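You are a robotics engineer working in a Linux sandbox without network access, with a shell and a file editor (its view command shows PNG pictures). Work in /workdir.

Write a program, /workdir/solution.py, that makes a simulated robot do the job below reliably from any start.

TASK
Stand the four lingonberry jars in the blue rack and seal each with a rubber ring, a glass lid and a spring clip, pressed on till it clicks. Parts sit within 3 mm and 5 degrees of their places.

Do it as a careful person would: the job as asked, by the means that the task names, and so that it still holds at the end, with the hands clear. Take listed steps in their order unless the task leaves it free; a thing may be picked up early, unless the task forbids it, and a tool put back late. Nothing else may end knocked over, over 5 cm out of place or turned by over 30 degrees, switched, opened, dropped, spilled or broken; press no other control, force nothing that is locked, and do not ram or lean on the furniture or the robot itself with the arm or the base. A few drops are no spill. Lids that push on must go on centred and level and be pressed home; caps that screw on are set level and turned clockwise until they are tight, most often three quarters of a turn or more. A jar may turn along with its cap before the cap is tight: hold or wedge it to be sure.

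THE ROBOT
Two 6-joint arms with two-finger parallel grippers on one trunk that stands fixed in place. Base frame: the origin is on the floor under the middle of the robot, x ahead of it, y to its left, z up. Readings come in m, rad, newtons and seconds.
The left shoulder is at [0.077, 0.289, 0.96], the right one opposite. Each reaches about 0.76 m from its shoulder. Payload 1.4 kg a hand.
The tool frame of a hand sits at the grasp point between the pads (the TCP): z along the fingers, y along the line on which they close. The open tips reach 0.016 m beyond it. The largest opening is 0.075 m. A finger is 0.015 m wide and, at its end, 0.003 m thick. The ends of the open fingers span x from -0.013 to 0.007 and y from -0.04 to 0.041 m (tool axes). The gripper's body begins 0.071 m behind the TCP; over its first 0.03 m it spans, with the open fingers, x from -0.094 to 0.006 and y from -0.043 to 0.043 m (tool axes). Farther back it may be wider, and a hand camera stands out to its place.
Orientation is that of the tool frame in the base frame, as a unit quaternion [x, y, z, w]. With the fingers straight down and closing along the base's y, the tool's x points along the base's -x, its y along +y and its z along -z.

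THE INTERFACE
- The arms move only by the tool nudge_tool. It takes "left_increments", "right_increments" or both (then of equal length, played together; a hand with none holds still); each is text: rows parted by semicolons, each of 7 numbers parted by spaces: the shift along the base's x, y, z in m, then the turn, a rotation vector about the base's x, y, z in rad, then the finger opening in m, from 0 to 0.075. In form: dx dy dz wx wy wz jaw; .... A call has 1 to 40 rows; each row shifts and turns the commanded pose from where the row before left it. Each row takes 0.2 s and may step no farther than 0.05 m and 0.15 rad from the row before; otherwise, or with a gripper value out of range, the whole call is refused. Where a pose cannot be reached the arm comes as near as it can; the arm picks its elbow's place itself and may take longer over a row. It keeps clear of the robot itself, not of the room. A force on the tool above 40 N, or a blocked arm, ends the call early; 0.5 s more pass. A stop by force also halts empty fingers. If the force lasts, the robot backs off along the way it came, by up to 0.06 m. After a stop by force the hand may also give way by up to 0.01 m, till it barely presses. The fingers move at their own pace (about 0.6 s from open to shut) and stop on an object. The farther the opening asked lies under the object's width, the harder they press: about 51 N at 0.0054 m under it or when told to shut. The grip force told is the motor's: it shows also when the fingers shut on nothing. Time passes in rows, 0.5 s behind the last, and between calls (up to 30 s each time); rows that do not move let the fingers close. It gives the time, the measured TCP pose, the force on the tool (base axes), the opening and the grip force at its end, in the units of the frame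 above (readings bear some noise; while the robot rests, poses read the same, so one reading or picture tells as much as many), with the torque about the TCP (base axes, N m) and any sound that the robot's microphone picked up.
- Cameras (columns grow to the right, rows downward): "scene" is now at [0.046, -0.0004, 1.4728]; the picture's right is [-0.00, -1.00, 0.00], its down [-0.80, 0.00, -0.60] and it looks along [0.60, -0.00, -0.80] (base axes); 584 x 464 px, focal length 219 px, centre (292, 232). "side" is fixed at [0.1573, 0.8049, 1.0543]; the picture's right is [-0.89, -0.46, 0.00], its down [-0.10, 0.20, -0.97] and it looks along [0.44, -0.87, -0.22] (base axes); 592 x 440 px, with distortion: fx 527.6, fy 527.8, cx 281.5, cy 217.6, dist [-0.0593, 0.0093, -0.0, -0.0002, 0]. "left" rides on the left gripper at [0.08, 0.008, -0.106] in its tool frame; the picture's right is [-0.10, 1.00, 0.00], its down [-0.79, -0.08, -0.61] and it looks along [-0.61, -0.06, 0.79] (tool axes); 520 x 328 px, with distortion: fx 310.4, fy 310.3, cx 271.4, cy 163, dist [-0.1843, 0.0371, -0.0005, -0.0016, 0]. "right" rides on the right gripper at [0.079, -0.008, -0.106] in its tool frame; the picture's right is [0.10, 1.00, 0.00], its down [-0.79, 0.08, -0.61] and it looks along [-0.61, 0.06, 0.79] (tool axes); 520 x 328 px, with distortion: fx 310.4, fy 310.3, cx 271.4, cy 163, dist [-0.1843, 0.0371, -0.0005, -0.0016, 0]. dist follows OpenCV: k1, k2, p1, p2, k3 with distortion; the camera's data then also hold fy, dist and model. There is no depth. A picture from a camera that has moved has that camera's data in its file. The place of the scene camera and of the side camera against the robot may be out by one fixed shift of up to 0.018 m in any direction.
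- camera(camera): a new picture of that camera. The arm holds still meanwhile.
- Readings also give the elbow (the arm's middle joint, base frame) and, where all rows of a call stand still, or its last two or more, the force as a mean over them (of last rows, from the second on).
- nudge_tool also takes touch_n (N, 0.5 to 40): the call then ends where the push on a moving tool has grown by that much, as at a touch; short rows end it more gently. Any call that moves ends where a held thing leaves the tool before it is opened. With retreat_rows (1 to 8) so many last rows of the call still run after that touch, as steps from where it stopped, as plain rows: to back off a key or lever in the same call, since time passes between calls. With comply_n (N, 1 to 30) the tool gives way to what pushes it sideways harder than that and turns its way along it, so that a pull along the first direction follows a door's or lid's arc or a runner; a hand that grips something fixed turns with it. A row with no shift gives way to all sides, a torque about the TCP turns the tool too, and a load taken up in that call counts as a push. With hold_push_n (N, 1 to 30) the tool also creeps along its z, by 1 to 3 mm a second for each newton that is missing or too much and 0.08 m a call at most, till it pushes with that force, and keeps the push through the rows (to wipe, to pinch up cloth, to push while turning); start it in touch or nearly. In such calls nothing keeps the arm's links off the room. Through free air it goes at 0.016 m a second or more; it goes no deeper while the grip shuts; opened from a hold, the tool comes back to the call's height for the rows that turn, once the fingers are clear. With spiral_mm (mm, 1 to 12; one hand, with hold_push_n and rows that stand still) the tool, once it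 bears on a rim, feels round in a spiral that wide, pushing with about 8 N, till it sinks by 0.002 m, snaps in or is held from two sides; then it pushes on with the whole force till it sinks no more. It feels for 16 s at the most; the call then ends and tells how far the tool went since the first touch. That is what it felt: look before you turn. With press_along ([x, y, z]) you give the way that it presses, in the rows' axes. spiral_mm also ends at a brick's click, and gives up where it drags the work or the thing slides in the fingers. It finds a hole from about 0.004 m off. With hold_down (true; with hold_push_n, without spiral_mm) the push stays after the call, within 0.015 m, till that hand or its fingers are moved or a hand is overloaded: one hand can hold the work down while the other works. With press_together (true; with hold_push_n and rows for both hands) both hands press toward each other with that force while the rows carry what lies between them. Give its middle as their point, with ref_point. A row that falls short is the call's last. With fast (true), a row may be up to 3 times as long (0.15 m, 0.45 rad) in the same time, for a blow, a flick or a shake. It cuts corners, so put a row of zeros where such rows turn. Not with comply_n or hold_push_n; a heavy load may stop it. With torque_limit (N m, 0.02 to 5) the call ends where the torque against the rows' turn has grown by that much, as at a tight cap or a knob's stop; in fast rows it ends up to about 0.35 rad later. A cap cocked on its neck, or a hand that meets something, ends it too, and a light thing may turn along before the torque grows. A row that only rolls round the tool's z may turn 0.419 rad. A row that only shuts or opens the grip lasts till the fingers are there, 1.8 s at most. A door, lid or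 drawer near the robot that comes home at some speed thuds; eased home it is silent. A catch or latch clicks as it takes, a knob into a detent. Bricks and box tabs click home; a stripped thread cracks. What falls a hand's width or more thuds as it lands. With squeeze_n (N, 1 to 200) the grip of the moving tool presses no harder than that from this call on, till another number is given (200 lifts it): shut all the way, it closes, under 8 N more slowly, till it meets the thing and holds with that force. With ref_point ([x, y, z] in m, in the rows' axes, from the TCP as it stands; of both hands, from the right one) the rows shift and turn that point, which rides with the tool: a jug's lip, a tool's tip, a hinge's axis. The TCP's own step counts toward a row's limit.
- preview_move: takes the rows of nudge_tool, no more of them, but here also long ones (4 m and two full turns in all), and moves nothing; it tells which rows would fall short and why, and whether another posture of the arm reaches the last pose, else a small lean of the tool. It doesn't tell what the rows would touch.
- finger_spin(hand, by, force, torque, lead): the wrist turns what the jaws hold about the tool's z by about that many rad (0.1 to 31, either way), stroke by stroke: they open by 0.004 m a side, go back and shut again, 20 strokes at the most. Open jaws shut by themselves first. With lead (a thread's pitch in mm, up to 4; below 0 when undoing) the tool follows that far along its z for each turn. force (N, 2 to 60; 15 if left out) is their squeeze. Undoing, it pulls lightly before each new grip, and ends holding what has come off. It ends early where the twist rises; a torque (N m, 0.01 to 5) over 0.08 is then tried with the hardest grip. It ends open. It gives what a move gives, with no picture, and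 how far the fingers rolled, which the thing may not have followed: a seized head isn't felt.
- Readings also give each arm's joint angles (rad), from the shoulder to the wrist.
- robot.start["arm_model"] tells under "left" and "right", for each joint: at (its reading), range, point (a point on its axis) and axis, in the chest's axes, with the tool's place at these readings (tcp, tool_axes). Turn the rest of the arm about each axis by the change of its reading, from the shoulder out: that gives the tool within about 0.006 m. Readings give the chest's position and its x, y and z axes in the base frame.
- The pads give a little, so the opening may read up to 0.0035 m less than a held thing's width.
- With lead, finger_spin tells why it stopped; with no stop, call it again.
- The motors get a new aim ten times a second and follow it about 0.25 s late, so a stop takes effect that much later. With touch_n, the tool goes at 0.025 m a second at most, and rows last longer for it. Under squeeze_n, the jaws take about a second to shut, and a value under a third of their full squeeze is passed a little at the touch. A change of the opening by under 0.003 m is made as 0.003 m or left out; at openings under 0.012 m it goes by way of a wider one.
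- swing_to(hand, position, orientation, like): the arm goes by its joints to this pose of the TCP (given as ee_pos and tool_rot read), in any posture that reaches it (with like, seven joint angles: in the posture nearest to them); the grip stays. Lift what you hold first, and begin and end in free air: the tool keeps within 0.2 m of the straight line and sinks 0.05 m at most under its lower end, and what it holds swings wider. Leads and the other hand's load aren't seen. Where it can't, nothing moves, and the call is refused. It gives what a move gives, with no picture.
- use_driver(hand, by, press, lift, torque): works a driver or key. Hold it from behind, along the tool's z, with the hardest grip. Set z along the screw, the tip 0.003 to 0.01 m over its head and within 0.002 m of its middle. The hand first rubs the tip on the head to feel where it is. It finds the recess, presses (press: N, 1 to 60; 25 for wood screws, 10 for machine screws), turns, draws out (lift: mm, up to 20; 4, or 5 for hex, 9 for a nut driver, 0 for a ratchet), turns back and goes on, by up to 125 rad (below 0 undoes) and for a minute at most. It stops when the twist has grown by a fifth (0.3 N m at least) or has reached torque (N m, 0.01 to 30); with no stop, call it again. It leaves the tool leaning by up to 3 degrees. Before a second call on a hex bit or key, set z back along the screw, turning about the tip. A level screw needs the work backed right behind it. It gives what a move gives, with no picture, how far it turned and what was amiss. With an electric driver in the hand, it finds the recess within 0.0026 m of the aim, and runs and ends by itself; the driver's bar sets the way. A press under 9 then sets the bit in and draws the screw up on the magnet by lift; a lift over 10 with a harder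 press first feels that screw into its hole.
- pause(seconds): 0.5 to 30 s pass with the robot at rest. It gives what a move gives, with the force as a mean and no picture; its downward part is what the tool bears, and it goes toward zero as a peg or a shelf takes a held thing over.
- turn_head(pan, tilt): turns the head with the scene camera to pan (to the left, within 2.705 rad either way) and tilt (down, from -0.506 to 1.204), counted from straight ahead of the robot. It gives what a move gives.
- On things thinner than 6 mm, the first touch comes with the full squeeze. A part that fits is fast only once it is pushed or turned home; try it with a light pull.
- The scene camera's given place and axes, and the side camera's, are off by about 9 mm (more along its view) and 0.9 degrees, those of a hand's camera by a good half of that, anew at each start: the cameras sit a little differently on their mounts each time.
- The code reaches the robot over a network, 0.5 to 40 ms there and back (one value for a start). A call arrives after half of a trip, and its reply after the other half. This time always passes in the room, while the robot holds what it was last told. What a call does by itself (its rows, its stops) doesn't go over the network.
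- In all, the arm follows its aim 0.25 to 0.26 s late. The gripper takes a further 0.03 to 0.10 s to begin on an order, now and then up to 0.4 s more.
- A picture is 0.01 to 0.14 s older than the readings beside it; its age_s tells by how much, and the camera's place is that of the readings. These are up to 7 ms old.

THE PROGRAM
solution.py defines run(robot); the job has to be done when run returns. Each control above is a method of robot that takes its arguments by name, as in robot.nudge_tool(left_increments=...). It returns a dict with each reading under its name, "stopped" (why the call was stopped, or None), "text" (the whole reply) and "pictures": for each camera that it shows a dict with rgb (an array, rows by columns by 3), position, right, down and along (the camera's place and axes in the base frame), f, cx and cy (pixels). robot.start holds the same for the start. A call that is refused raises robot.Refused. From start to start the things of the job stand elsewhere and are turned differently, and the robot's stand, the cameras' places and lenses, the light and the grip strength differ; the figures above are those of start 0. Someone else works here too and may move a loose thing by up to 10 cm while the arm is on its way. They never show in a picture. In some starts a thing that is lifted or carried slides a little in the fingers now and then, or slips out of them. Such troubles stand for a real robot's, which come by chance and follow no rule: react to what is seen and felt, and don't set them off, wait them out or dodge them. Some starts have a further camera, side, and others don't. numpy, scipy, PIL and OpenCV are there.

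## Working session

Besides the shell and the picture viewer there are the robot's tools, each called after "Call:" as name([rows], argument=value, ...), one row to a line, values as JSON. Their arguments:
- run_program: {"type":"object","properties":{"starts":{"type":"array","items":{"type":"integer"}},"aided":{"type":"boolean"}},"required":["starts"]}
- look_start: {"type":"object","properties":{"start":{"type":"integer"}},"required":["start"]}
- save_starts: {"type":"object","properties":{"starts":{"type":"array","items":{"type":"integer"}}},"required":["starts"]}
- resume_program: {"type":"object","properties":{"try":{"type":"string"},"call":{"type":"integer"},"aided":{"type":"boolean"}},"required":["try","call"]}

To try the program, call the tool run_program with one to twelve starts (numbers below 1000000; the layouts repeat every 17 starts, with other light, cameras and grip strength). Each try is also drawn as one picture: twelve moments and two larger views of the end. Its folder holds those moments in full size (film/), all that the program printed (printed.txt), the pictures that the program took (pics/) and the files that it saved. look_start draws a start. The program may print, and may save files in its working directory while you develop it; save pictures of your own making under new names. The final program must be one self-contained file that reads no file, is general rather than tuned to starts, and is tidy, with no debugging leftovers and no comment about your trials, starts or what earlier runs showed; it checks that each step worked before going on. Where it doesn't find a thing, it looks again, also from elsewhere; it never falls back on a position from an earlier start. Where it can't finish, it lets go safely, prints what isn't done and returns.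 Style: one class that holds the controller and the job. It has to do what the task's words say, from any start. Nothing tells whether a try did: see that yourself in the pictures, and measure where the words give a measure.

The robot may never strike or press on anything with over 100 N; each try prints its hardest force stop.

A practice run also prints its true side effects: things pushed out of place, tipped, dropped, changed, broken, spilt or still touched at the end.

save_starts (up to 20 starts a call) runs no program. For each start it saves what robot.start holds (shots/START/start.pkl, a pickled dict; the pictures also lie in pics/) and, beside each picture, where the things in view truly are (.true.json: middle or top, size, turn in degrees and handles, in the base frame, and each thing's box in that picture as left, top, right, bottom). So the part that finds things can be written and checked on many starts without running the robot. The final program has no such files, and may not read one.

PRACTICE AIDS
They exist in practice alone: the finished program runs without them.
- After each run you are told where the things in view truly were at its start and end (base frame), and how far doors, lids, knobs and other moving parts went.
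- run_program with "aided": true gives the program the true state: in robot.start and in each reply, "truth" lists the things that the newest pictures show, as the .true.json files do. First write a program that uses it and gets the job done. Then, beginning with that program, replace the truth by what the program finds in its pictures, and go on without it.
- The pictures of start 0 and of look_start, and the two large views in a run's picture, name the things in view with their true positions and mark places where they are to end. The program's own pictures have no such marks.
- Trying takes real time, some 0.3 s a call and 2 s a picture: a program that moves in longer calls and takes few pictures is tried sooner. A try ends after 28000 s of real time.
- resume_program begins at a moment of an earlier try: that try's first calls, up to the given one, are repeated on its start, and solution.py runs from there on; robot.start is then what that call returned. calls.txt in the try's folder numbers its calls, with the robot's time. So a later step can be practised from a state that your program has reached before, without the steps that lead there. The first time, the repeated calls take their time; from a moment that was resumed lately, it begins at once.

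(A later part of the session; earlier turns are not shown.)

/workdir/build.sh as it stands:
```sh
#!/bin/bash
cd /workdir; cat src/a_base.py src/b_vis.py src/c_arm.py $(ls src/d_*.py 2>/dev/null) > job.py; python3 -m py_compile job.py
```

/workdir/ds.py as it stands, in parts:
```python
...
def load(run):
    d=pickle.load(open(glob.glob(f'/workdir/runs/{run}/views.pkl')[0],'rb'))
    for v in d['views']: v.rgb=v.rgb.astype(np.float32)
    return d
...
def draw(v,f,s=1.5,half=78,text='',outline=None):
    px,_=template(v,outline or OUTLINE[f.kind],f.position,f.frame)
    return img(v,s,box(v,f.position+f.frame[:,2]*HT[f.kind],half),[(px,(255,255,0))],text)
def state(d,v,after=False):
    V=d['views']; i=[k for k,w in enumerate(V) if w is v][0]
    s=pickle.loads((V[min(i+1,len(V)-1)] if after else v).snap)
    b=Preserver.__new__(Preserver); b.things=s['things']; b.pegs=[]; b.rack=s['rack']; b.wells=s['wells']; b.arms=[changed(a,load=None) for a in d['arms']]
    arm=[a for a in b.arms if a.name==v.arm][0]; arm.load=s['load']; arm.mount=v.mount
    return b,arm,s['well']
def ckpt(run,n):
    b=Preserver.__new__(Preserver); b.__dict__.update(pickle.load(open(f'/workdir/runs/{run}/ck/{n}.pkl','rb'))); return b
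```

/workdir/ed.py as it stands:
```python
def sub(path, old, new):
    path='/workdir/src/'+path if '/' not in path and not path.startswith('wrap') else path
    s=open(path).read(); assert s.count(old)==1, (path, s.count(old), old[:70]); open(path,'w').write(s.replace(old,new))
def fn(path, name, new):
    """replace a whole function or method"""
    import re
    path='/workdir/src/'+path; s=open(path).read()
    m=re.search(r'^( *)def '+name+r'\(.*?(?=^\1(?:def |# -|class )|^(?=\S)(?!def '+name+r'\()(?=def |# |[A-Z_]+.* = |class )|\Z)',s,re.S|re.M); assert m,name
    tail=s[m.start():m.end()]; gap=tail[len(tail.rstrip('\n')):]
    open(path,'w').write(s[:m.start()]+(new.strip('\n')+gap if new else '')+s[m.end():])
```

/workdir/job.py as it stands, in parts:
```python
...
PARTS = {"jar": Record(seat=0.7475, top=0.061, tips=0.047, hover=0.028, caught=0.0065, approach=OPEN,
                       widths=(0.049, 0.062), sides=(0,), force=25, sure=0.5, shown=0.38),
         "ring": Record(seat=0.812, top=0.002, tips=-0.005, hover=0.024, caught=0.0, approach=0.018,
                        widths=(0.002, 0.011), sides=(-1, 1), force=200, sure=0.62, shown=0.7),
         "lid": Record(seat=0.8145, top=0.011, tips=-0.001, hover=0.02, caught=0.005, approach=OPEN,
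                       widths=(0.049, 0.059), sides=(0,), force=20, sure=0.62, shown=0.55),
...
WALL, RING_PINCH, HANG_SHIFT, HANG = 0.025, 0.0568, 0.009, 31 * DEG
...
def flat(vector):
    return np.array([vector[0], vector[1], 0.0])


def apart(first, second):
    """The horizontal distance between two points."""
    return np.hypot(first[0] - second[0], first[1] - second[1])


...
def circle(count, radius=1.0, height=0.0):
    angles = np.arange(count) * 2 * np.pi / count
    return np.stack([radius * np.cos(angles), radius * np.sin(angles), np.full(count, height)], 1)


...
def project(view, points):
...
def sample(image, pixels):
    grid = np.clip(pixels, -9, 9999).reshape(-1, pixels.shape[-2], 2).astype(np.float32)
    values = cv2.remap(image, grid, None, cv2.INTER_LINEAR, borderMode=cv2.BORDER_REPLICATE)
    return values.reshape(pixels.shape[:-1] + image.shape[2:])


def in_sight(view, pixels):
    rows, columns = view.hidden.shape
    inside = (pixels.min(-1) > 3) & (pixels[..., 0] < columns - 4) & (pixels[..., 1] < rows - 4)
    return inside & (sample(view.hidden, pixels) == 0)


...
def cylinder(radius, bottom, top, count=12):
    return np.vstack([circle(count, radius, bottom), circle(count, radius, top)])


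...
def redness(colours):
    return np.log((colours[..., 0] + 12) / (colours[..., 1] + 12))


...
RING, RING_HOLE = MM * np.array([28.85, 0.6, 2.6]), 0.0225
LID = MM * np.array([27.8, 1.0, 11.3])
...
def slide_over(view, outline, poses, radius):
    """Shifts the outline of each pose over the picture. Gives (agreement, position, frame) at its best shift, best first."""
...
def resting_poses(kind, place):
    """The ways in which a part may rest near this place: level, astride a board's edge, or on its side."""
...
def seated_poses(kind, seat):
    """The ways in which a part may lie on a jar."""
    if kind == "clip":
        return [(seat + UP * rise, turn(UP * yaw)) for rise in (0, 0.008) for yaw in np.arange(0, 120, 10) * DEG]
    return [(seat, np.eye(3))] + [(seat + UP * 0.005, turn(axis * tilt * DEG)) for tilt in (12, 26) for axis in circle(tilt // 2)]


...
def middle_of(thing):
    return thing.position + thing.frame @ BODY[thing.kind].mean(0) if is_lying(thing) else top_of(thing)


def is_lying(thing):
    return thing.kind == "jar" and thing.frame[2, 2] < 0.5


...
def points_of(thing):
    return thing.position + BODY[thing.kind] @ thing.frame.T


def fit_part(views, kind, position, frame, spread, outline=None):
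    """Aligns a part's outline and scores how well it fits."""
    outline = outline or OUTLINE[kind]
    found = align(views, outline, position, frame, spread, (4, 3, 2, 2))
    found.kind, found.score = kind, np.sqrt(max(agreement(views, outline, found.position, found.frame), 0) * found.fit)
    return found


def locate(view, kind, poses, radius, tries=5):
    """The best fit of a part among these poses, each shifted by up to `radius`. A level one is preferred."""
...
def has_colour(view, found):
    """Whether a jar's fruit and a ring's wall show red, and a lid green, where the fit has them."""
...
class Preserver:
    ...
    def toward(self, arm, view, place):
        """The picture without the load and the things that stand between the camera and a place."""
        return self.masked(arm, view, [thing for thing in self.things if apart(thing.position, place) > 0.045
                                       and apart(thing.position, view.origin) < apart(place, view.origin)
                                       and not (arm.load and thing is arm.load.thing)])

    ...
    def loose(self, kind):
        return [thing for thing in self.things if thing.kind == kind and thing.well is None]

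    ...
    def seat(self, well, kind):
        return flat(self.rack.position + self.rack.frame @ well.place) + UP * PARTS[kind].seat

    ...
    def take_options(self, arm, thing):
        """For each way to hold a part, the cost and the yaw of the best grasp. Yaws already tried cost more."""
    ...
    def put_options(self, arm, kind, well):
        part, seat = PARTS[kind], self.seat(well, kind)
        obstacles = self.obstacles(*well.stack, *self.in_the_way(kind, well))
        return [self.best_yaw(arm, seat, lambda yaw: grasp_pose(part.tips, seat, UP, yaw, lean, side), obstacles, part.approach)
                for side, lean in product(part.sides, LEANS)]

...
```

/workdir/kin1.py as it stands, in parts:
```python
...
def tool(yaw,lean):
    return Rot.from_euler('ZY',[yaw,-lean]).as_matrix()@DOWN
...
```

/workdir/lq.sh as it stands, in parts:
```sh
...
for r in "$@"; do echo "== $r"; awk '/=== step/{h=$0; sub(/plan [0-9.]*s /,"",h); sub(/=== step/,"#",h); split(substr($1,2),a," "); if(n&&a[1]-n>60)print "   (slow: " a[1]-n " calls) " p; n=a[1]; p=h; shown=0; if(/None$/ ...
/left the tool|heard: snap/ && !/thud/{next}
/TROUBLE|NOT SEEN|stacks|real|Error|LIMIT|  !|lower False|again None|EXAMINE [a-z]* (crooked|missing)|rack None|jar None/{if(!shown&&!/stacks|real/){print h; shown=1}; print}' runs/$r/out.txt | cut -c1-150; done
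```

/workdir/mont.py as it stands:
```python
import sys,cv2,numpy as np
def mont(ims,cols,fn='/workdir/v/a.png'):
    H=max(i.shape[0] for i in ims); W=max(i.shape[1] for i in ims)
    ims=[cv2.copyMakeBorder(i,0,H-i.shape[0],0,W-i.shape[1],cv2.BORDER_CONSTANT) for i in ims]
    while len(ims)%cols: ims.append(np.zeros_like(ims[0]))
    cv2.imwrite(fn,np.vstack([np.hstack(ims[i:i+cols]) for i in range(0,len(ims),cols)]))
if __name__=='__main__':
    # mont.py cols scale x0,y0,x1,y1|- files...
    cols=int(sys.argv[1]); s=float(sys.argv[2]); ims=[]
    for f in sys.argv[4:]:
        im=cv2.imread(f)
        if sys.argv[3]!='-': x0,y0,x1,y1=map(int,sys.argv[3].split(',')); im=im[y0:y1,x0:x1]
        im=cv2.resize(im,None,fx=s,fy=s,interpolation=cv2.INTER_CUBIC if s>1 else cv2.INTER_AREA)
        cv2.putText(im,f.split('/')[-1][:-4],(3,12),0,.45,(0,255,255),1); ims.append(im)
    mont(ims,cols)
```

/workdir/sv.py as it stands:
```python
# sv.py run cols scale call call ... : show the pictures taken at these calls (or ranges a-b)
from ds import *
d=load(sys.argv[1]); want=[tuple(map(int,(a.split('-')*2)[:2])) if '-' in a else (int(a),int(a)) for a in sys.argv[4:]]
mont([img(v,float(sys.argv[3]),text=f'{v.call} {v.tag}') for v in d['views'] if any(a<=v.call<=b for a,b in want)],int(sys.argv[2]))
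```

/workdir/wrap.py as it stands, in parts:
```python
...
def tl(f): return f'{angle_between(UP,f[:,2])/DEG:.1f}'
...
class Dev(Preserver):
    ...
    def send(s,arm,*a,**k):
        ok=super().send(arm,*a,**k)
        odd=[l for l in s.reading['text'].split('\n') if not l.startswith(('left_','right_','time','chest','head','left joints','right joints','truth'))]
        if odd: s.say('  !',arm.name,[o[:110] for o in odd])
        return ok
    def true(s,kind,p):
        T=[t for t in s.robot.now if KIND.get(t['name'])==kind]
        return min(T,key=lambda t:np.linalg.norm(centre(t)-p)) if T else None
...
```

```bash
cd /workdir && sed -i "s/'right joints','truth'))/'right joints','truth','stops so far'))/" wrap.py && sed -i 's|^/left the tool|/stops so far: [0-9]*.\\]/{next}\n/left the tool|' lq.sh && cat lq.sh && cat lay.py && python3 - <<'E'
import json,glob
for s in range(17):
    f=glob.glob(f'/workdir/shots/{s}/pics/*scene*.true.json')
    if not f: print(s,'none'); continue
    T=json.load(open(f[0]))
    T=T if isinstance(T,list) else T.get('things',T)
    r=[t for t in T if 'rack' in t['name']]
    print(s,[ (t['centre'][:2],t['yaw']) for t in r], 'jars',[(t['centre'][:2],t['tilt']) for t in T if 'jar' in t['name'] and (t['tilt']>3 or t['centre'][0]>.58)])
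E
```

```text
#!/bin/bash
# lq.sh run... : only what went other than smoothly
for r in "$@"; do echo "== $r"; awk '/=== step/{h=$0; sub(/plan [0-9.]*s /,"",h); sub(/=== step/,"#",h); split(substr($1,2),a," "); if(n&&a[1]-n>60)print "   (slow: " a[1]-n " calls) " p; n=a[1]; p=h; shown=0; if(/None$/)print h; next}
/stops so far: [0-9]*.\]/{next}
/left the tool|heard: snap/ && !/thud/{next}
/TROUBLE|NOT SEEN|stacks|real|Error|LIMIT|  !|lower False|again None|EXAMINE [a-z]* (crooked|missing)|rack None|jar None/{if(!shown&&!/stacks|real/){print h; shown=1}; print}' runs/$r/out.txt | cut -c1-150; done
import json,glob,pickle,sys
import numpy as np
def things(s):
    T=[]
    for f in sorted(glob.glob(f'shots/{s}/pics/*.true.json')):
        for t in json.load(open(f))['things']:
            if not any(t['name']==u['name'] and t['centre']==u['centre'] for u in T): T.append(t)
    return sorted(T,key=lambda t:(t['name'],t['centre'][1]))
if __name__=='__main__':
  for s in sys.argv[1:]:
    d=pickle.load(open(f'shots/{s}/start.pkl','rb'))
    print('==',s,list(d['pictures']),d['left_ee_pos'],d['right_ee_pos'],d['chest position'],d['head pan, tilt'])
    for t in things(s):
        print('  ',t['name'][:8],t['centre'],t['size'],t['yaw'],t['tilt'],t['foot_top_z'], {k:v for k,v in t.items() if k not in('name','centre','size','yaw','tilt','foot_top_z','box')} or '')
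0 [([0.513, -0.068], -87.0)] jars [([0.678, 0.33], 87), ([0.636, -0.449], 0)]
1 [([0.395, -0.014], -100.0)] jars [([0.353, 0.49], 88)]
2 [([0.43, 0.096], -98.0)] jars [([0.384, -0.411], 87)]
3 [([0.401, 0.039], -87.0)] jars [([0.256, -0.455], 87)]
4 [([0.392, -0.046], -90.0)] jars [([0.577, 0.333], 88)]
5 [([0.268, -0.004], -93.0)] jars [([0.49, 0.381], 14), ([0.526, -0.393], 87)]
6 [([0.425, -0.11], 82.0)] jars [([0.602, 0.298], 0), ([0.28, -0.615], 87)]
7 [([0.443, 0.04], 80.0)] jars [([0.671, 0.453], 87), ([0.655, -0.254], 0)]
8 [([0.389, -0.016], -85.0)] jars []
9 [([0.476, -0.114], -95.0)] jars [([0.605, 0.291], 0), ([0.635, -0.512], 14)]
10 [([0.501, -0.092], -90.0)] jars [([0.6, 0.308], 0), ([0.632, -0.501], 0), ([0.391, -0.613], 88)]
11 [([0.406, -0.072], -88.0)] jars [([0.573, 0.343], 87)]
12 [([0.407, -0.065], -94.0)] jars []
13 [([0.445, -0.052], -87.0)] jars [([0.601, -0.464], 0)]
14 [([0.479, -0.063], 179.0)] jars [([0.378, 0.445], 88)]
15 [([0.504, 0.046], -91.0)] jars []
16 [([0.428, -0.056], -94.0)] jars [([0.371, -0.561], 87)]
```

View /workdir/runs/048_start22/film.png

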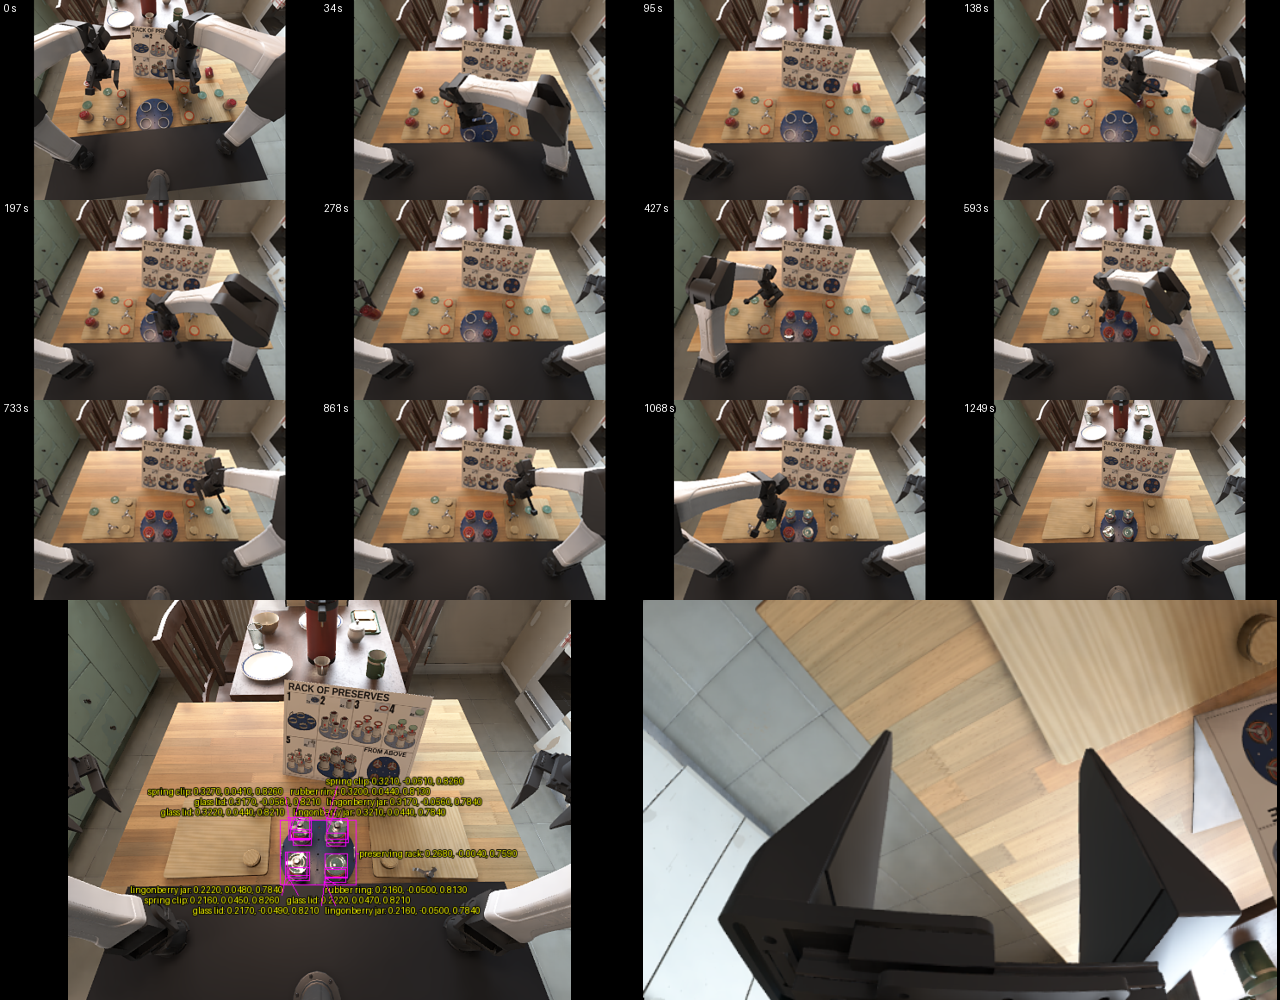

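```bash
cd /workdir && cat > t38.py <<'E'
from ds import *
b=ckpt('048_start22',734)
t=b.loose('clip')[0]; print(t.position,tl(t.frame),b.rack.position)
w=[w for w in b.wells if len(w.stack)==3][0]; print(b.seat(w,'clip'))
for a in b.arms:
    print(a.name)
    T=b.take_options(a,t); P=b.put_options(a,'clip',w)
    for l,x,y in zip(LEANS,T,P): print(f'  {l/DEG:4.0f} take {x[0]:7.1f} {x[1]/DEG:5.0f}  put {y[0]:7.1f} {y[1]/DEG:5.0f}')
E
python3 t38.py; python3 lay.py 5 | cut -c1-120; grep -E "===" runs/048_start22/out.txt | cut -c1-130
```

```text
[ 0.1999 -0.2993  0.748 ] 10.7 [ 0.2659 -0.0045  0.746 ]
[ 0.2137 -0.0522  0.8045]
left
   -25 take     inf  -197  put     3.0     9
   -20 take     inf  -197  put     1.1    -6
   -15 take     inf  -197  put     0.6    -6
   -10 take     inf  -197  put     0.3   -36
    -5 take     inf  -197  put     0.3   -21
     0 take     inf  -197  put     0.3   -21
     5 take     inf  -197  put     0.4   -21
    10 take     inf  -197  put     0.5    -6
    15 take     inf  -197  put     0.6    -6
    20 take     inf  -197  put     0.9    -6
    25 take     inf  -197  put     1.1  -126
    30 take     inf  -197  put     0.8  -126
    35 take   348.9  -107  put     0.6  -126
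    40 take   272.4  -122  put     1.4  -111
right
   -25 take   102.5   -45  put     2.4    13
   -20 take   155.6   -45  put     0.4    43
   -15 take   209.3   -45  put     0.1    43
   -10 take   263.2   -45  put     0.1    28
    -5 take   316.8   -45  put     0.1    28
     0 take   357.2    30  put     0.3    28
     5 take   357.5    30  put     0.3    13
    10 take   419.2  -105  put     0.4    13
    15 take   427.5   105  put     0.5    -2
    20 take   410.1  -105  put     0.6    -2
    25 take   497.8   -90  put     1.0   118
    30 take   557.6   -75  put     0.8   118
    35 take   610.5   -75  put     0.6   118
    40 take   942.9   -60  put     0.6   118
== 5 ['scene', 'right', 'left', 'side'] [0.2841, 0.1797, 1.021] [0.3228, -0.0876, 0.9584] [0.0001, 0.0001, 0.96] [-0.091
   glass li [0.371, -0.417, 0.756] [0.056, 0.056, 0.013] 93.0 0 [0.75, 0.763] 
   glass li [0.365, -0.308, 0.756] [0.056, 0.056, 0.013] 81.0 0 [0.75, 0.763] 
   glass li [0.448, 0.28, 0.756] [0.056, 0.056, 0.013] -141.0 0 [0.75, 0.763] 
   glass li [0.367, 0.393, 0.756] [0.056, 0.056, 0.013] -101.0 0 [0.75, 0.763] 
   lingonbe [0.279, -0.441, 0.786] [0.058, 0.058, 0.073] 178.0 0 [0.75, 0.823] 
   lingonbe [0.526, -0.393, 0.768] [0.058, 0.058, 0.073] -97.0 87 [0.733, 0.802] 
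   lingonbe [0.285, 0.372, 0.786] [0.058, 0.058, 0.073] -179.0 0 [0.75, 0.823] 
   lingonbe [0.49, 0.381, 0.781] [0.058, 0.058, 0.073] 136.0 14 [0.736, 0.827] 
   preservi [0.268, -0.004, 0.759] [0.22, 0.22, 0.039] -93.0 0 [0.74, 0.779] 
   rubber r [0.41, -0.2, 0.767] [0.058, 0.058, 0.003] -90.0 0 [0.766, 0.769] 
   rubber r [0.24, -0.2, 0.767] [0.058, 0.058, 0.003] -90.0 0 [0.766, 0.769] 
   rubber r [0.251, 0.186, 0.767] [0.058, 0.058, 0.003] -90.0 0 [0.766, 0.769] 
   rubber r [0.421, 0.188, 0.767] [0.058, 0.058, 0.003] -90.0 0 [0.766, 0.769] 
   spring c [0.331, -0.197, 0.772] [0.064, 0.056, 0.045] -65.0 0 [0.75, 0.795] 
   spring c [0.343, 0.187, 0.772] [0.064, 0.056, 0.045] -90.0 0 [0.75, 0.795] 
   spring c [0.252, 0.269, 0.772] [0.064, 0.056, 0.045] 68.0 0 [0.75, 0.795] 
[62 108s] === step 1 jar known 4 plan 1.1s right [ 0.487 -0.393  0.76 ] tilt 87.9 cost 1.3 lean 10 yaw 0 side 0
[97 164s] === step 2 jar known 3 plan 0.7s right [ 0.269 -0.444  0.751] tilt 1.5 cost 0.8 lean 0 yaw -35 side 0
[120 204s] === step 3 jar known 2 plan 0.5s left [0.48  0.387 0.744] tilt 4.8 cost 0.9 lean 20 yaw -3 side 0
[129 220s] === step 4 jar known 2 plan 0.5s left [0.276 0.376 0.751] tilt 4.1 cost 0.6 lean 0 yaw 19 side 0
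[169 308s] === step 5 jar known 2 plan 0.5s left [0.48  0.385 0.75 ] tilt 0.2 cost 1.1 lean 15 yaw 71 side 0
[197 356s] === step 6 jar known 1 plan 0.4s left [0.283 0.375 0.75 ] tilt 0.0 cost 1.0 lean 0 yaw 64 side 0
[228 412s] === step 7 ring known 4 plan 2.4s left [0.416 0.193 0.766] tilt 2.5 cost 0.5 lean 5 yaw -62 side 1
[267 473s] === step 8 ring known 3 plan 1.6s right [0.247 0.19  0.766] tilt 2.8 cost 0.1 lean 15 yaw 69 side 1
[339 599s] === step 9 ring known 2 plan 1.1s right [ 0.232 -0.204  0.766] tilt 2.8 cost 0.4 lean 5 yaw 74 side 1
[393 681s] === step 10 ring known 1 plan 0.6s right [ 0.403 -0.21   0.766] tilt 2.6 cost 0.6 lean 5 yaw 60 side -1
[457 785s] === step 11 ring known 1 plan 0.6s right [ 0.41  -0.209  0.765] tilt 0.3 cost 1.0 lean 20 yaw 15 side -1
[537 910s] === step 12 lid known 4 plan 0.9s right [ 0.359 -0.313  0.747] tilt 2.2 cost 0.2 lean 15 yaw -2 side 0
[562 952s] === step 13 lid known 3 plan 0.7s right [ 0.369 -0.422  0.741] tilt 8.2 cost 1.5 lean 5 yaw -97 side 0
[586 994s] === step 14 lid known 2 plan 0.4s left [0.444 0.283 0.743] tilt 3.4 cost 0.7 lean 20 yaw -3 side 0
[612 1040s] === step 15 lid known 1 plan 0.2s left [0.361 0.397 0.751] tilt 1.6 cost 0.9 lean 10 yaw 3 side 0
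[639 1086s] === step 16 clip known 4 plan 1.0s left [0.331 0.191 0.747] tilt 2.6 cost 0.0 lean 10 yaw -22 side 0
[670 1133s] === step 17 clip known 3 plan 0.7s left [0.252 0.27  0.747] tilt 2.6 cost 0.8 lean 5 yaw -69 side 0
[702 1183s] === step 18 clip known 2 plan 0.5s right [ 0.319 -0.202  0.748] tilt 1.8 cost 0.0 lean 10 yaw 21 side 0
[734 1234s] === step 19 clip known 1 plan 0.3s None
[737 1238s] === step 20 clip known 1 plan 0.3s None
[740 1240s] === step 21 clip known 1 plan 0.3s None
[740 1240s] === step 22 clip known 1 plan 0.3s None
[743 1243s] === step 23 clip known 1 plan 0.3s None
[746 1246s] === step 24 clip known 1 plan 0.3s None
```

```bash
cd /workdir && ls shots/5/pics; python3 sv.py 048_start22 3 0.8 735-746; grep -n "would meet\|robot's body" runs/*/out.txt runs/*/printed.txt | cut -c1-260 | head -10
```

```text
000_left.json
000_left.png
000_left.true.json
000_right.json
000_right.png
000_right.true.json
000_scene.json
000_scene.png
000_scene.true.json
000_side.json
000_side.png
000_side.true.json
runs/011_start0/out.txt:6:hover 15.1 [ 0.4875 -0.2113  0.8842] [ 13.6 -12.8  -3.2] err [ 21.8 -90.8  51.2] F [-5.3, -6.7, -1.9] w 0.057 25.2  ['right hand out of reach, approached as far as the arm can: row 1 (row 1: the arm would meet the other arm; short by 
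runs/012_start0/out.txt:6:hover 16.1 [ 0.4652 -0.1209  0.8339] [ 23.6 -11.1  -0.2] err [-0.5 -0.3  0.9] F [4.4, 2.2, -0.4] w 0.057 25.0  ['right hand out of reach, approached as far as the arm can: row 5 (row 5: the arm would meet the other arm; short by 0.008
runs/012_start0/out.txt:8:hover 16.8 [ 0.4649 -0.1204  0.8338] [ 23.7 -11.1  -0.2] err [-0.7  0.1  0.8] F [0.4, -0.1, 0.3] w 0.057 25.3  ['right hand out of reach, approached as far as the arm can: row 1 (row 1: the arm would meet the other arm; short by 0.012
runs/012_start0/out.txt:10:hover 17.5 [ 0.4649 -0.1204  0.8338] [ 23.7 -11.1  -0.2] err [ 0.5 -0.4  0.8] F [-0.3, 0.2, -0.2] w 0.057 24.7  ['right hand out of reach, approached as far as the arm can: row 1 (row 1: the arm would meet the other arm; short by 0.0
runs/012_start0/out.txt:12:down 18.2 [ 0.4649 -0.1205  0.8337] [ 23.7 -11.1  -0.2] err [ 0.5 -0.4 22.7] F [0.9, 0.6, 0.4] w 0.057 25.4  ['right hand out of reach, approached as far as the arm can: row 1 (row 1: the arm would meet the other arm; short by 0.012 
runs/012_start0/out.txt:29:hover 41.7 [ 0.4709 -0.1171  0.8409] [ 24.4 -13.2   0.6] err [5.5 3.5 1.3] F [-3.0, -1.6, 1.2] w 0.0 39.4  ['right hand out of reach, approached as far as the arm can: row 1 (row 1: the arm would meet the other arm; short by 0.013 m 
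runs/031_start5/out.txt:2:[14 21s]   ! left ["left hand out of reach, approached as far as the arm can: row 8 (row 8: the arm would meet the robot's body; short by 0.003 m and 0.017 rad)"]
runs/031_start5/out.txt:4:[17 23s]   ! left ["left hand out of reach, approached as far as the arm can: row 3 (row 3: the arm would meet the robot's body; short by 0.015 m and 0.087 rad)"]
runs/034_start2/out.txt:106:[485 832s]   ! left ["left hand out of reach, approached as far as the arm can: row 19 (row 19: the arm would meet the robot's body;"]
runs/036_start1/out.txt:1:[52 84s]   ! right ["right hand out of reach, approached as far as the arm can: row 3 (row 3: the arm would meet the robot's body; "]
```

View /workdir/v/a.png

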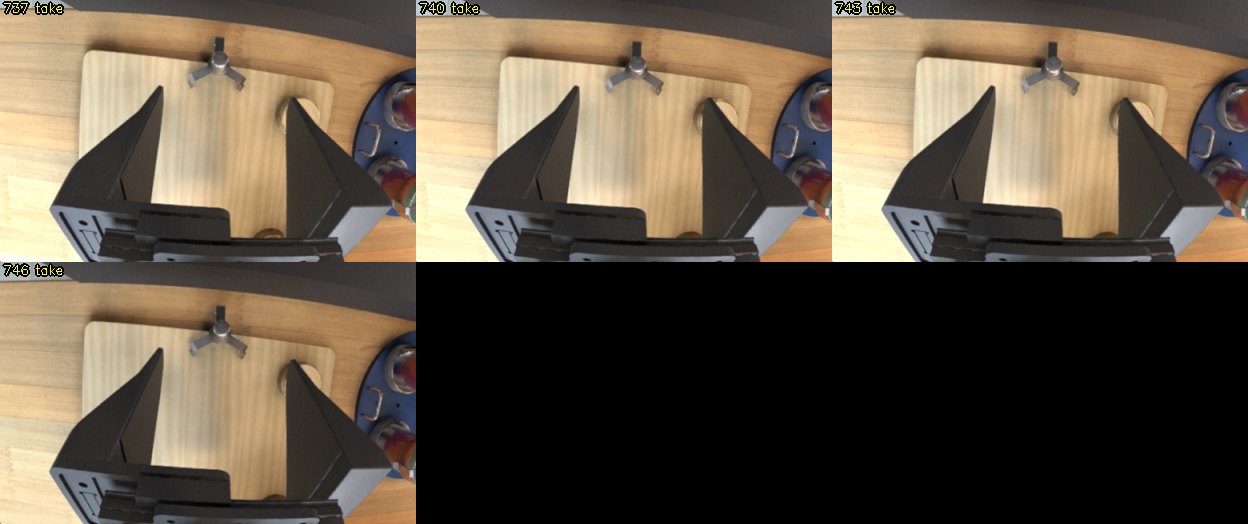

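View /workdir/shots/5/pics/000_side.png

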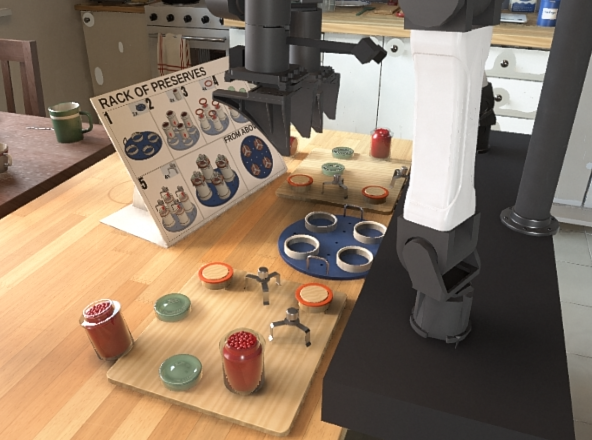

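```bash
cd /workdir && cat > t39.py <<'E'
from ds import *
d=load('048_start30'); ims=[]
for v in d['views']:
    if v.call in (191,194,205,208,247,249,295,298):
        b,arm,well=state(d,v)
        t=min(b.loose('ring'),key=lambda t:apart(t.position,(.315,-.27)))
        w=b.toward(arm,v,t.position)
        f=locate(w,'ring',[(t.position,t.frame)]+resting_poses('ring',middle_of(t)),.02)
        def red(points,pc):
            px=project(w,f.position+points@f.frame.T); val=redness(sample(w.rgb,px))[in_sight(w,px)]; return np.percentile(val,pc) if len(val)>8 else np.nan
        print(v.call,f'{f.score:.2f}',tl(f.frame),f.position.round(3),'wall',red(circle(24,WALL,RING[2]),30),'hole',red(circle(24,.012,RING[2]),50),has_colour(w,f))
        ims.append(draw(v,f,2,70,f'{v.call}'))
mont(ims,4)
E
python3 t39.py
```

```text
191 0.94 31.0 [ 0.317 -0.268  0.763] wall 0.46815342 hole 0.040584102 False
194 0.96 31.0 [ 0.315 -0.268  0.763] wall 0.46464482 hole 0.03550248 False
205 0.93 31.1 [ 0.316 -0.268  0.763] wall 0.49626884 hole 0.030248668 False
208 0.96 30.9 [ 0.315 -0.268  0.762] wall 0.48385084 hole 0.031508524 False
247 0.95 31.1 [ 0.316 -0.269  0.763] wall 0.50620776 hole 0.030692644 True
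249 0.95 31.1 [ 0.316 -0.268  0.764] wall 0.4869125 hole 0.025930773 False
295 0.89 31.3 [ 0.317 -0.269  0.763] wall 0.3433694 hole 0.035230696 False
298 0.96 31.1 [ 0.315 -0.268  0.763] wall 0.4720696 hole 0.036268435 False
```

View /workdir/v/a.png

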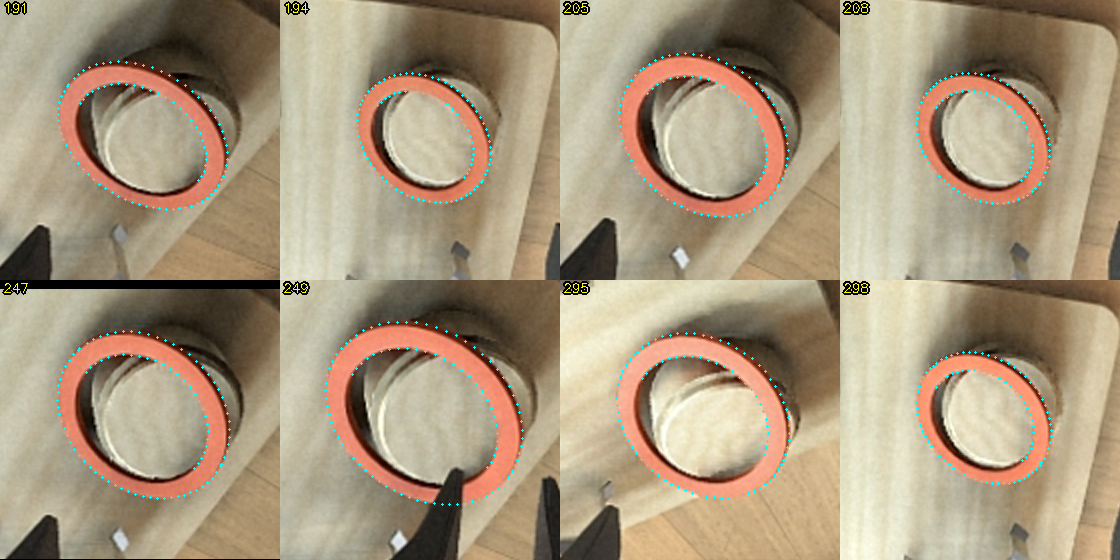

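```bash
cd /workdir && ls runs | tail -25 | tr '\n' ' '; cat > t40.py <<'E'
from ds import *
import collections
def work(run):
    d=load(run); out=[]
    for v in d['views']:
        if v.tag not in('take','over'): continue
        b,arm,well=state(d,v,True)
        arm.load=None
        for t in b.things:
            if t.well is not None or apart(t.position,v.tool[0])>.12: continue
            w=b.toward(arm,v,t.position)
            if in_sight(w,project(w,points_of(t))).mean()<.7: continue
            _,p,fr=slide_over(w,OUTLINE[t.kind],[(t.position,t.frame)],.012)[0]
            f=fit_part([w],t.kind,p,fr,[.005]*3+[.05]*3)
            if f.score<PARTS[t.kind].sure+.05: continue
            def red(points,pc):
                px=project(w,f.position+points@f.frame.T); val=redness(sample(w.rgb,px))[in_sight(w,px)]; return np.percentile(val,pc) if len(val)>8 else np.nan
            if t.kind=='jar': out.append((run,v.call,v.arm,'jar',red(cylinder(0.012, 0.055, 0.066), 85),0))
            if t.kind=='ring': out.append((run,v.call,v.arm,'ring',red(circle(24,WALL,RING[2]),30),red(circle(24,.012,RING[2]),50),red(circle(24,WALL,RING[2]),60)))
            if t.kind=='lid': out.append((run,v.call,v.arm,'lid',red(circle(24,.0255,LID[2]),40),red(circle(24,.036,0),50)))
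    return out
if __name__=='__main__':
    import multiprocessing as mp
    runs=sorted(os.path.basename(r) for r in glob.glob('runs/04[4-8]_*'))
    R=sum(mp.Pool(2).map(work,runs,1),[]); pickle.dump(R,open('col.pkl','wb'))
    for run in runs:
        s=run
        for arm in('left','right'):
            g=lambda k,f:np.array([f(r) for r in R if r[0]==run and r[2]==arm and r[3]==k]+[np.nan])
            s+=f" | jar {np.nanmin(g('jar',lambda r:r[4])):.2f} ring {np.nanmin(g('ring',lambda r:r[4])):.2f} {np.nanmin(g('ring',lambda r:r[4]-r[5])):.2f} {np.nanmin(g('ring',lambda r:r[6]-r[5])):.2f} hole {np.nanmax(g('ring',lambda r:r[5])):.2f} lid {np.nanmax(g('lid',lambda r:r[4])):.2f} {np.nanmax(g('lid',lambda r:r[4]-r[5])):.2f}"
        print(s)
E
time python3 t40.py 2>&1 | grep -v Warn | grep -v 's+='
```

```text
036_start18 037_start0 038_start0 039_start0 040_start1 040_start2 041_start2 042_start2 043_start2 043_start7 044_start3 044_start6 045_start6 046_start10 046_start8 047_start17 047_start19 047_start21 047_start35 048_start11 048_start12 048_start22 048_start24 048_start26 048_start30 044_start3 | jar 0.59 ring 0.68 0.52 0.54 hole 0.21 lid 0.01 -0.19 | jar 0.95 ring 0.60 0.52 0.55 hole 0.16 lid -0.07 -0.09
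044_start6 | jar 0.55 ring 0.73 0.51 0.60 hole 0.23 lid 0.00 -0.22 | jar 1.02 ring 0.59 0.48 0.50 hole 0.19 lid -0.15 -0.23
045_start6 | jar nan ring 0.82 0.60 0.62 hole 0.23 lid -0.03 -0.24 | jar nan ring 0.67 0.55 0.56 hole 0.20 lid -0.14 -0.26
046_start10 | jar 0.56 ring 0.64 0.43 0.46 hole 0.22 lid -0.03 -0.19 | jar 0.86 ring 0.61 0.46 0.50 hole 0.20 lid -0.04 -0.24
046_start8 | jar 1.17 ring 0.70 0.44 0.49 hole 0.26 lid -0.02 -0.18 | jar 0.87 ring 0.72 0.47 0.50 hole 0.29 lid 0.01 -0.24
047_start17 | jar 0.53 ring 0.56 0.38 0.40 hole 0.20 lid -0.03 -0.20 | jar 0.75 ring 0.66 0.50 0.53 hole 0.22 lid -0.07 -0.24
047_start19 | jar 0.77 ring 0.58 0.53 0.57 hole 0.18 lid -0.13 -0.24 | jar 0.99 ring 0.61 0.55 0.64 hole 0.10 lid -0.09 -0.11
047_start21 | jar 0.83 ring 0.68 0.45 0.50 hole 0.23 lid 0.01 -0.19 | jar 1.25 ring 0.76 0.52 0.55 hole 0.30 lid -0.01 -0.16
047_start35 | jar 1.09 ring 0.86 0.51 0.54 hole 0.36 lid 0.09 -0.22 | jar 1.18 ring 0.77 0.51 0.54 hole 0.28 lid 0.00 -0.25
048_start11 | jar 0.74 ring 0.58 0.46 0.49 hole 0.13 lid -0.14 -0.23 | jar 1.11 ring 0.57 0.50 0.51 hole 0.18 lid -0.19 -0.20
048_start12 | jar 1.11 ring 0.80 0.60 0.63 hole 0.20 lid -0.10 -0.25 | jar 0.81 ring 0.65 0.49 0.51 hole 0.22 lid -0.08 -0.20
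048_start22 | jar 1.16 ring 0.86 0.65 0.69 hole 0.22 lid -0.07 -0.21 | jar 0.84 ring 0.72 0.54 0.57 hole 0.22 lid -0.16 -0.24
048_start24 | jar 0.56 ring 0.68 0.47 0.49 hole 0.23 lid -0.07 -0.23 | jar 0.55 ring 0.67 0.51 0.53 hole 0.20 lid -0.13 -0.25
048_start26 | jar 0.68 ring 0.69 0.52 0.60 hole 0.24 lid -0.01 -0.08 | jar 0.68 ring 0.55 0.48 0.50 hole 0.17 lid -0.10 -0.12
048_start30 | jar 1.10 ring 0.64 0.43 0.46 hole 0.20 lid -0.11 -0.26 | jar 0.90 ring 0.34 0.31 0.33 hole 0.13 lid -0.14 -0.16
real	0m23.943s
user	0m34.280s
sys	0m9.324s
```

```bash
cd /workdir && cat > t41.py <<'E'
from ds import *
def red(w,f,points,pc):
    px=project(w,f.position+points@f.frame.T); val=redness(sample(w.rgb,px))[in_sight(w,px)]; return np.percentile(val,pc) if len(val)>8 else np.nan
def work(run):
    d=load(run); out=[]
    for v in d['views']:
        b,arm,well=state(d,v,True)
        arm.load=None
        if v.tag=='inspect':
            for wl in b.wells:
                seat=b.seat(wl,'lid')
                if apart(seat,v.tool[0])>.08: continue
                w=b.toward(arm,v,seat)
                if in_sight(w,project(w,seat+circle(12,.03))).mean()<.7: continue
                n=len(wl.stack)
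                for kind in('ring','lid'):
                    if n>3 or (n==3 and kind=='ring') or (n==0): continue
                    f=locate(w,kind,seated_poses(kind,b.seat(wl,kind)),.02)
                    out.append((run,v.call,kind,n,f.score,red(w,f,circle(24,.0255,LID[2]),40) if kind=='lid' else red(w,f,circle(24,WALL,RING[2]),30)))
        elif v.tag in('take','over'):
          for t in b.things:
            if t.kind!='jar' or t.well is not None or apart(t.position,v.tool[0])>.12: continue
            w=b.toward(arm,v,t.position)
            if in_sight(w,project(w,points_of(t))).mean()<.7: continue
            _,p,fr=slide_over(w,OUTLINE[t.kind],[(t.position,t.frame)],.012)[0]
            f=fit_part([w],t.kind,p,fr,[.005]*3+[.05]*3)
            if f.score<.45: continue
            around=Record(position=flat(middle_of(f))+UP*BOARD,frame=np.eye(3))
            out.append((run,v.call,'jar',is_lying(f),f.score,red(w,f,cylinder(.012,.055,.066),85),red(w,f,cylinder(.012,.03,.06),85),red(w,around,circle(36,.06),50)))
    return out
if __name__=='__main__':
    import multiprocessing as mp
    runs=sorted(os.path.basename(r) for r in glob.glob('runs/04[4-8]_*'))
    R=sum(mp.Pool(2).map(work,runs,1),[])
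    for kind,n in(('ring',1),('ring',2),('lid',1),('lid',2),('lid',3)):
        A=np.array([r[4:6] for r in R if r[2]==kind and r[3]==n]); print(kind,n,len(A),'score',np.nanpercentile(A[:,0],[0,5,50,95,100]).round(2),'red',np.nanpercentile(A[:,1],[0,5,50,95,100]).round(2))
    for r in sorted([r for r in R if r[2]=='jar'],key=lambda r:r[5]-r[7])[:14]: print(r[:4],np.round(r[4:],2))
E
time python3 t41.py 2>&1 | grep -v Warn | grep -v 's+='
```

```text
ring 1 84 score [0.24 0.3  0.51 0.95 0.98] red [0.01 0.07 0.3  0.84 0.9 ]
ring 2 64 score [0.5  0.65 0.9  0.96 0.97] red [-0.13 -0.05  0.76  0.86  0.9 ]
lid 1 84 score [0.22 0.25 0.4  0.57 0.65] red [-0.07 -0.01  0.21  0.69  0.78]
lid 2 64 score [0.25 0.37 0.48 0.82 0.95] red [-0.13 -0.07  0.61  0.8   0.88]
lid 3 68 score [0.6  0.65 0.8  0.89 0.94] red [-0.16 -0.15 -0.06  0.05  0.1 ]
('044_start6', 105, 'jar', np.False_) [0.64 0.55 0.6  0.28]
('047_start17', 147, 'jar', np.True_) [0.62 0.56 0.54 0.26]
('047_start17', 117, 'jar', np.False_) [0.56 0.53 0.57 0.21]
('048_start22', 124, 'jar', np.False_) [0.52 0.54 0.6  0.22]
('048_start24', 145, 'jar', np.False_) [0.56 0.56 0.73 0.24]
('048_start24', 541, 'jar', np.False_) [0.57 0.61 0.74 0.25]
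('046_start10', 111, 'jar', np.False_) [0.58 0.56 0.64 0.2 ]
('046_start10', 114, 'jar', np.False_) [0.61 0.6  0.63 0.23]
('044_start3', 137, 'jar', np.False_) [0.68 0.59 0.57 0.21]
('048_start24', 73, 'jar', np.False_) [0.65 0.55 0.61 0.17]
('046_start10', 81, 'jar', np.False_) [0.54 0.58 0.62 0.19]
('048_start26', 120, 'jar', np.False_) [0.47 0.55 0.59 0.15]
('046_start10', 84, 'jar', np.False_) [0.47 0.62 0.63 0.2 ]
('048_start26', 153, 'jar', np.False_) [0.66 0.68 0.59 0.22]
real	0m24.483s
user	0m39.623s
sys	0m6.518s
```

```bash
cd /workdir && python3 - <<'E'
from ed import *
fn('src/b_vis.py','has_colour','''def has_colour(view, found):
    """Whether a jar's fruit and a ring's wall show red, and a lid green, where the fit has them."""
    def red(points, percentile):
        pixels = project(view, found.position + points @ found.frame.T)
        values = redness(sample(view.rgb, pixels))[in_sight(view, pixels)]
        return np.percentile(values, percentile) if len(values) > 8 else np.nan

    on_jar = found.position[2] > PARTS["ring"].seat - 0.015
    if found.kind == "jar":
        return red(cylinder(0.012, 0.055, 0.066), 85) > 0.42
    if found.kind == "ring":
        wall = red(circle(24, WALL, RING[2]), 30)
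        return wall > 0.25 and (on_jar or wall > red(circle(24, 0.012, RING[2]), 50) + 0.2)
    most = 0.25 if on_jar else np.fmax(0.12, red(circle(24, 0.036), 50) - 0.08)
    return found.kind == "clip" or red(circle(24, 0.0255, LID[2]), 40) < most
''')
E
./build.sh; sed -n '/step 3 jar/,/step 6 jar/p' runs/048_start22/out.txt | cut -c1-150; sed -n '/step 4 jar/,/step 8 jar/p' runs/048_start24/out.txt | cut -c1-150
cat > t42.py <<'E'
from ds import *
ims=[]
for run,calls in(('048_start22',(123,124,127,172,175,176,177,178)),('048_start24',(122,123,126,130,131,134,135,136,139,140,145))):
  d=load(run)
  for v in d['views']:
    if v.call in calls:
        b,arm,well=state(d,v,True)
        t=min(b.loose('jar'),key=lambda t:apart(t.position,v.tool[0]))
        ims.append(draw(v,t,1.3,120,f'{v.call} {v.tag} {tl(t.frame)}'))
mont(ims,4)
E
python3 t42.py
```

```text
[120 204s] === step 3 jar known 2 plan 0.5s left [0.48  0.387 0.744] tilt 4.8 cost 0.9 lean 20 yaw -3 side 0
[124 213s]  seen [0.48   0.3852 0.7498] tilt 0.2 score 0.45 ([0.49, 0.381, 0.781], 14)
[127 218s]  again None
[127 218s] TROUBLE the jar is not where it was
[129 220s] === step 4 jar known 2 plan 0.5s left [0.276 0.376 0.751] tilt 4.1 cost 0.6 lean 0 yaw 19 side 0
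[132 225s]  seen [0.2813 0.374  0.7501] tilt 0.2 score 0.77 ([0.285, 0.372, 0.786], 0)
[134 228s]  again (1.8 1.0 0.0)
[136 233s]  in err (-0.9 0.3 0.5)
[140 236s]  load (2.1 0.4 63.6) d (0.5 0.4 0.1) pitch -0.9 roll -0.2 score 0.78/0.58 w 0.0575
[143 243s]  load (2.1 0.4 63.6) d (0.1 -0.1 0.0) pitch -0.6 roll -0.2 score 0.70/0.69 w 0.0575
[143 243s]  rack None
[151 264s]  load (2.1 0.4 63.6) d (0.1 -0.1 -0.1) pitch -0.6 roll -0.2 score 0.71/0.70 w 0.0575
[151 264s]  rack None
[159 284s]  load (2.1 0.4 63.6) d (0.2 -0.1 -0.2) pitch -0.7 roll -0.2 score 0.70/0.70 w 0.0575
[159 284s]  rack None
[163 293s] TROUBLE the place for the jar can't be seen
[169 308s] === step 5 jar known 2 plan 0.5s left [0.48  0.385 0.75 ] tilt 0.2 cost 1.1 lean 15 yaw 71 side 0
[172 314s]  NOT SEEN [0.48   0.3852 0.7498] tilt 0.2 score 0.45 ([0.49, 0.381, 0.781], 14)
[175 318s]  seen [0.4956 0.3837 0.74  ] tilt 0.2 score 0.53 ([0.49, 0.381, 0.781], 14)
[178 324s]  again (0.3 -0.4 0.0)
[179 328s]  in err (1.6 -1.8 0.9)
[183 331s]  load (-3.7 2.6 71.7) d (-14.4 2.6 7.4) pitch 0.7 roll -2.2 score 0.52/0.41 w 0.0582
[186 338s]  load (-3.7 2.6 71.7) d (0.1 0.4 0.4) pitch 1.1 roll -2.5 score 0.43/0.44 w 0.0582
[186 338s]  rack ('(-0.6 0.9 -0.9)', 0.94, 140)
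[189 342s]  load (-3.7 2.6 71.7) d (1.2 0.6 -1.1) pitch 1.0 roll -2.8 score 0.45/0.44 w 0.0582
[189 342s]  rack ('(-2.3 -0.3 0.3)', 0.8, 91)
[192 350s]  lower True load off seat (6.9 -9.2 1.1)
[197 356s]  jar ('(1.7 0.4 0.0)', 0.79)
[197 356s]  EXAMINE jar seated tilt 0.0 0.53 (0.0 -0.0 0.4) truth (0.784, 0, '(0.0 0.0)')
[197 356s] === step 6 jar known 1 plan 0.4s left [0.283 0.375 0.75 ] tilt 0.0 cost 1.0 lean 0 yaw 64 side 0
[120 198s] === step 4 jar known 1 plan 0.7s left [0.645 0.439 0.765] tilt 87.1 cost 5.5 lean 10 yaw 0 side 0
[123 204s]  seen [0.6443 0.4378 0.7698] tilt 88.9 score 0.60 ([0.671, 0.453, 0.768], 87)
[126 209s]  again None
[126 209s] TROUBLE the jar is not where it was
[128 211s] === step 5 jar known 1 plan 0.7s left [0.644 0.438 0.77 ] tilt 88.9 cost 4.7 lean 10 yaw 0 side 0
[131 215s]  seen [0.6439 0.4368 0.7697] tilt 89.0 score 0.58 ([0.671, 0.453, 0.768], 87)
[136 225s]  again None
[137 228s]  in err (1.2 1.8 1.5)
[140 234s]   ! left ['stopped in row 4 (left hand): the held thing left the tool; the commanded pose is now the measured one']
[140 234s] TROUBLE the jar is not in the hand
[142 236s] === step 6 jar known 1 plan 0.7s left [0.644 0.437 0.77 ] tilt 89.0 cost 4.6 lean 10 yaw 0 side 0
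[145 239s]  seen [0.7071 0.4324 0.7397] tilt 0.1 score 0.53 ([0.691, 0.449, 0.776], 0)
[145 239s] TROUBLE there is no good way to take the jar
[147 241s] === step 7 jar known 1 plan 0.2s None
[150 244s]  seen [0.7092 0.4328 0.7392] tilt 0.1 score 0.60 ([0.691, 0.449, 0.776], 0)
[150 244s] === step 8 jar known 1 plan 0.2s NoneTraceback (most recent call last):
  File "<stdin>", line 2, in <module>
  File "/workdir/ed.py", line 7, in fn
    path='/workdir/src/'+path; s=open(path).read()
                                 ~~~~^^^^^^
FileNotFoundError: [Errno 2] No such file or directory: '/workdir/src/src/b_vis.py'
```

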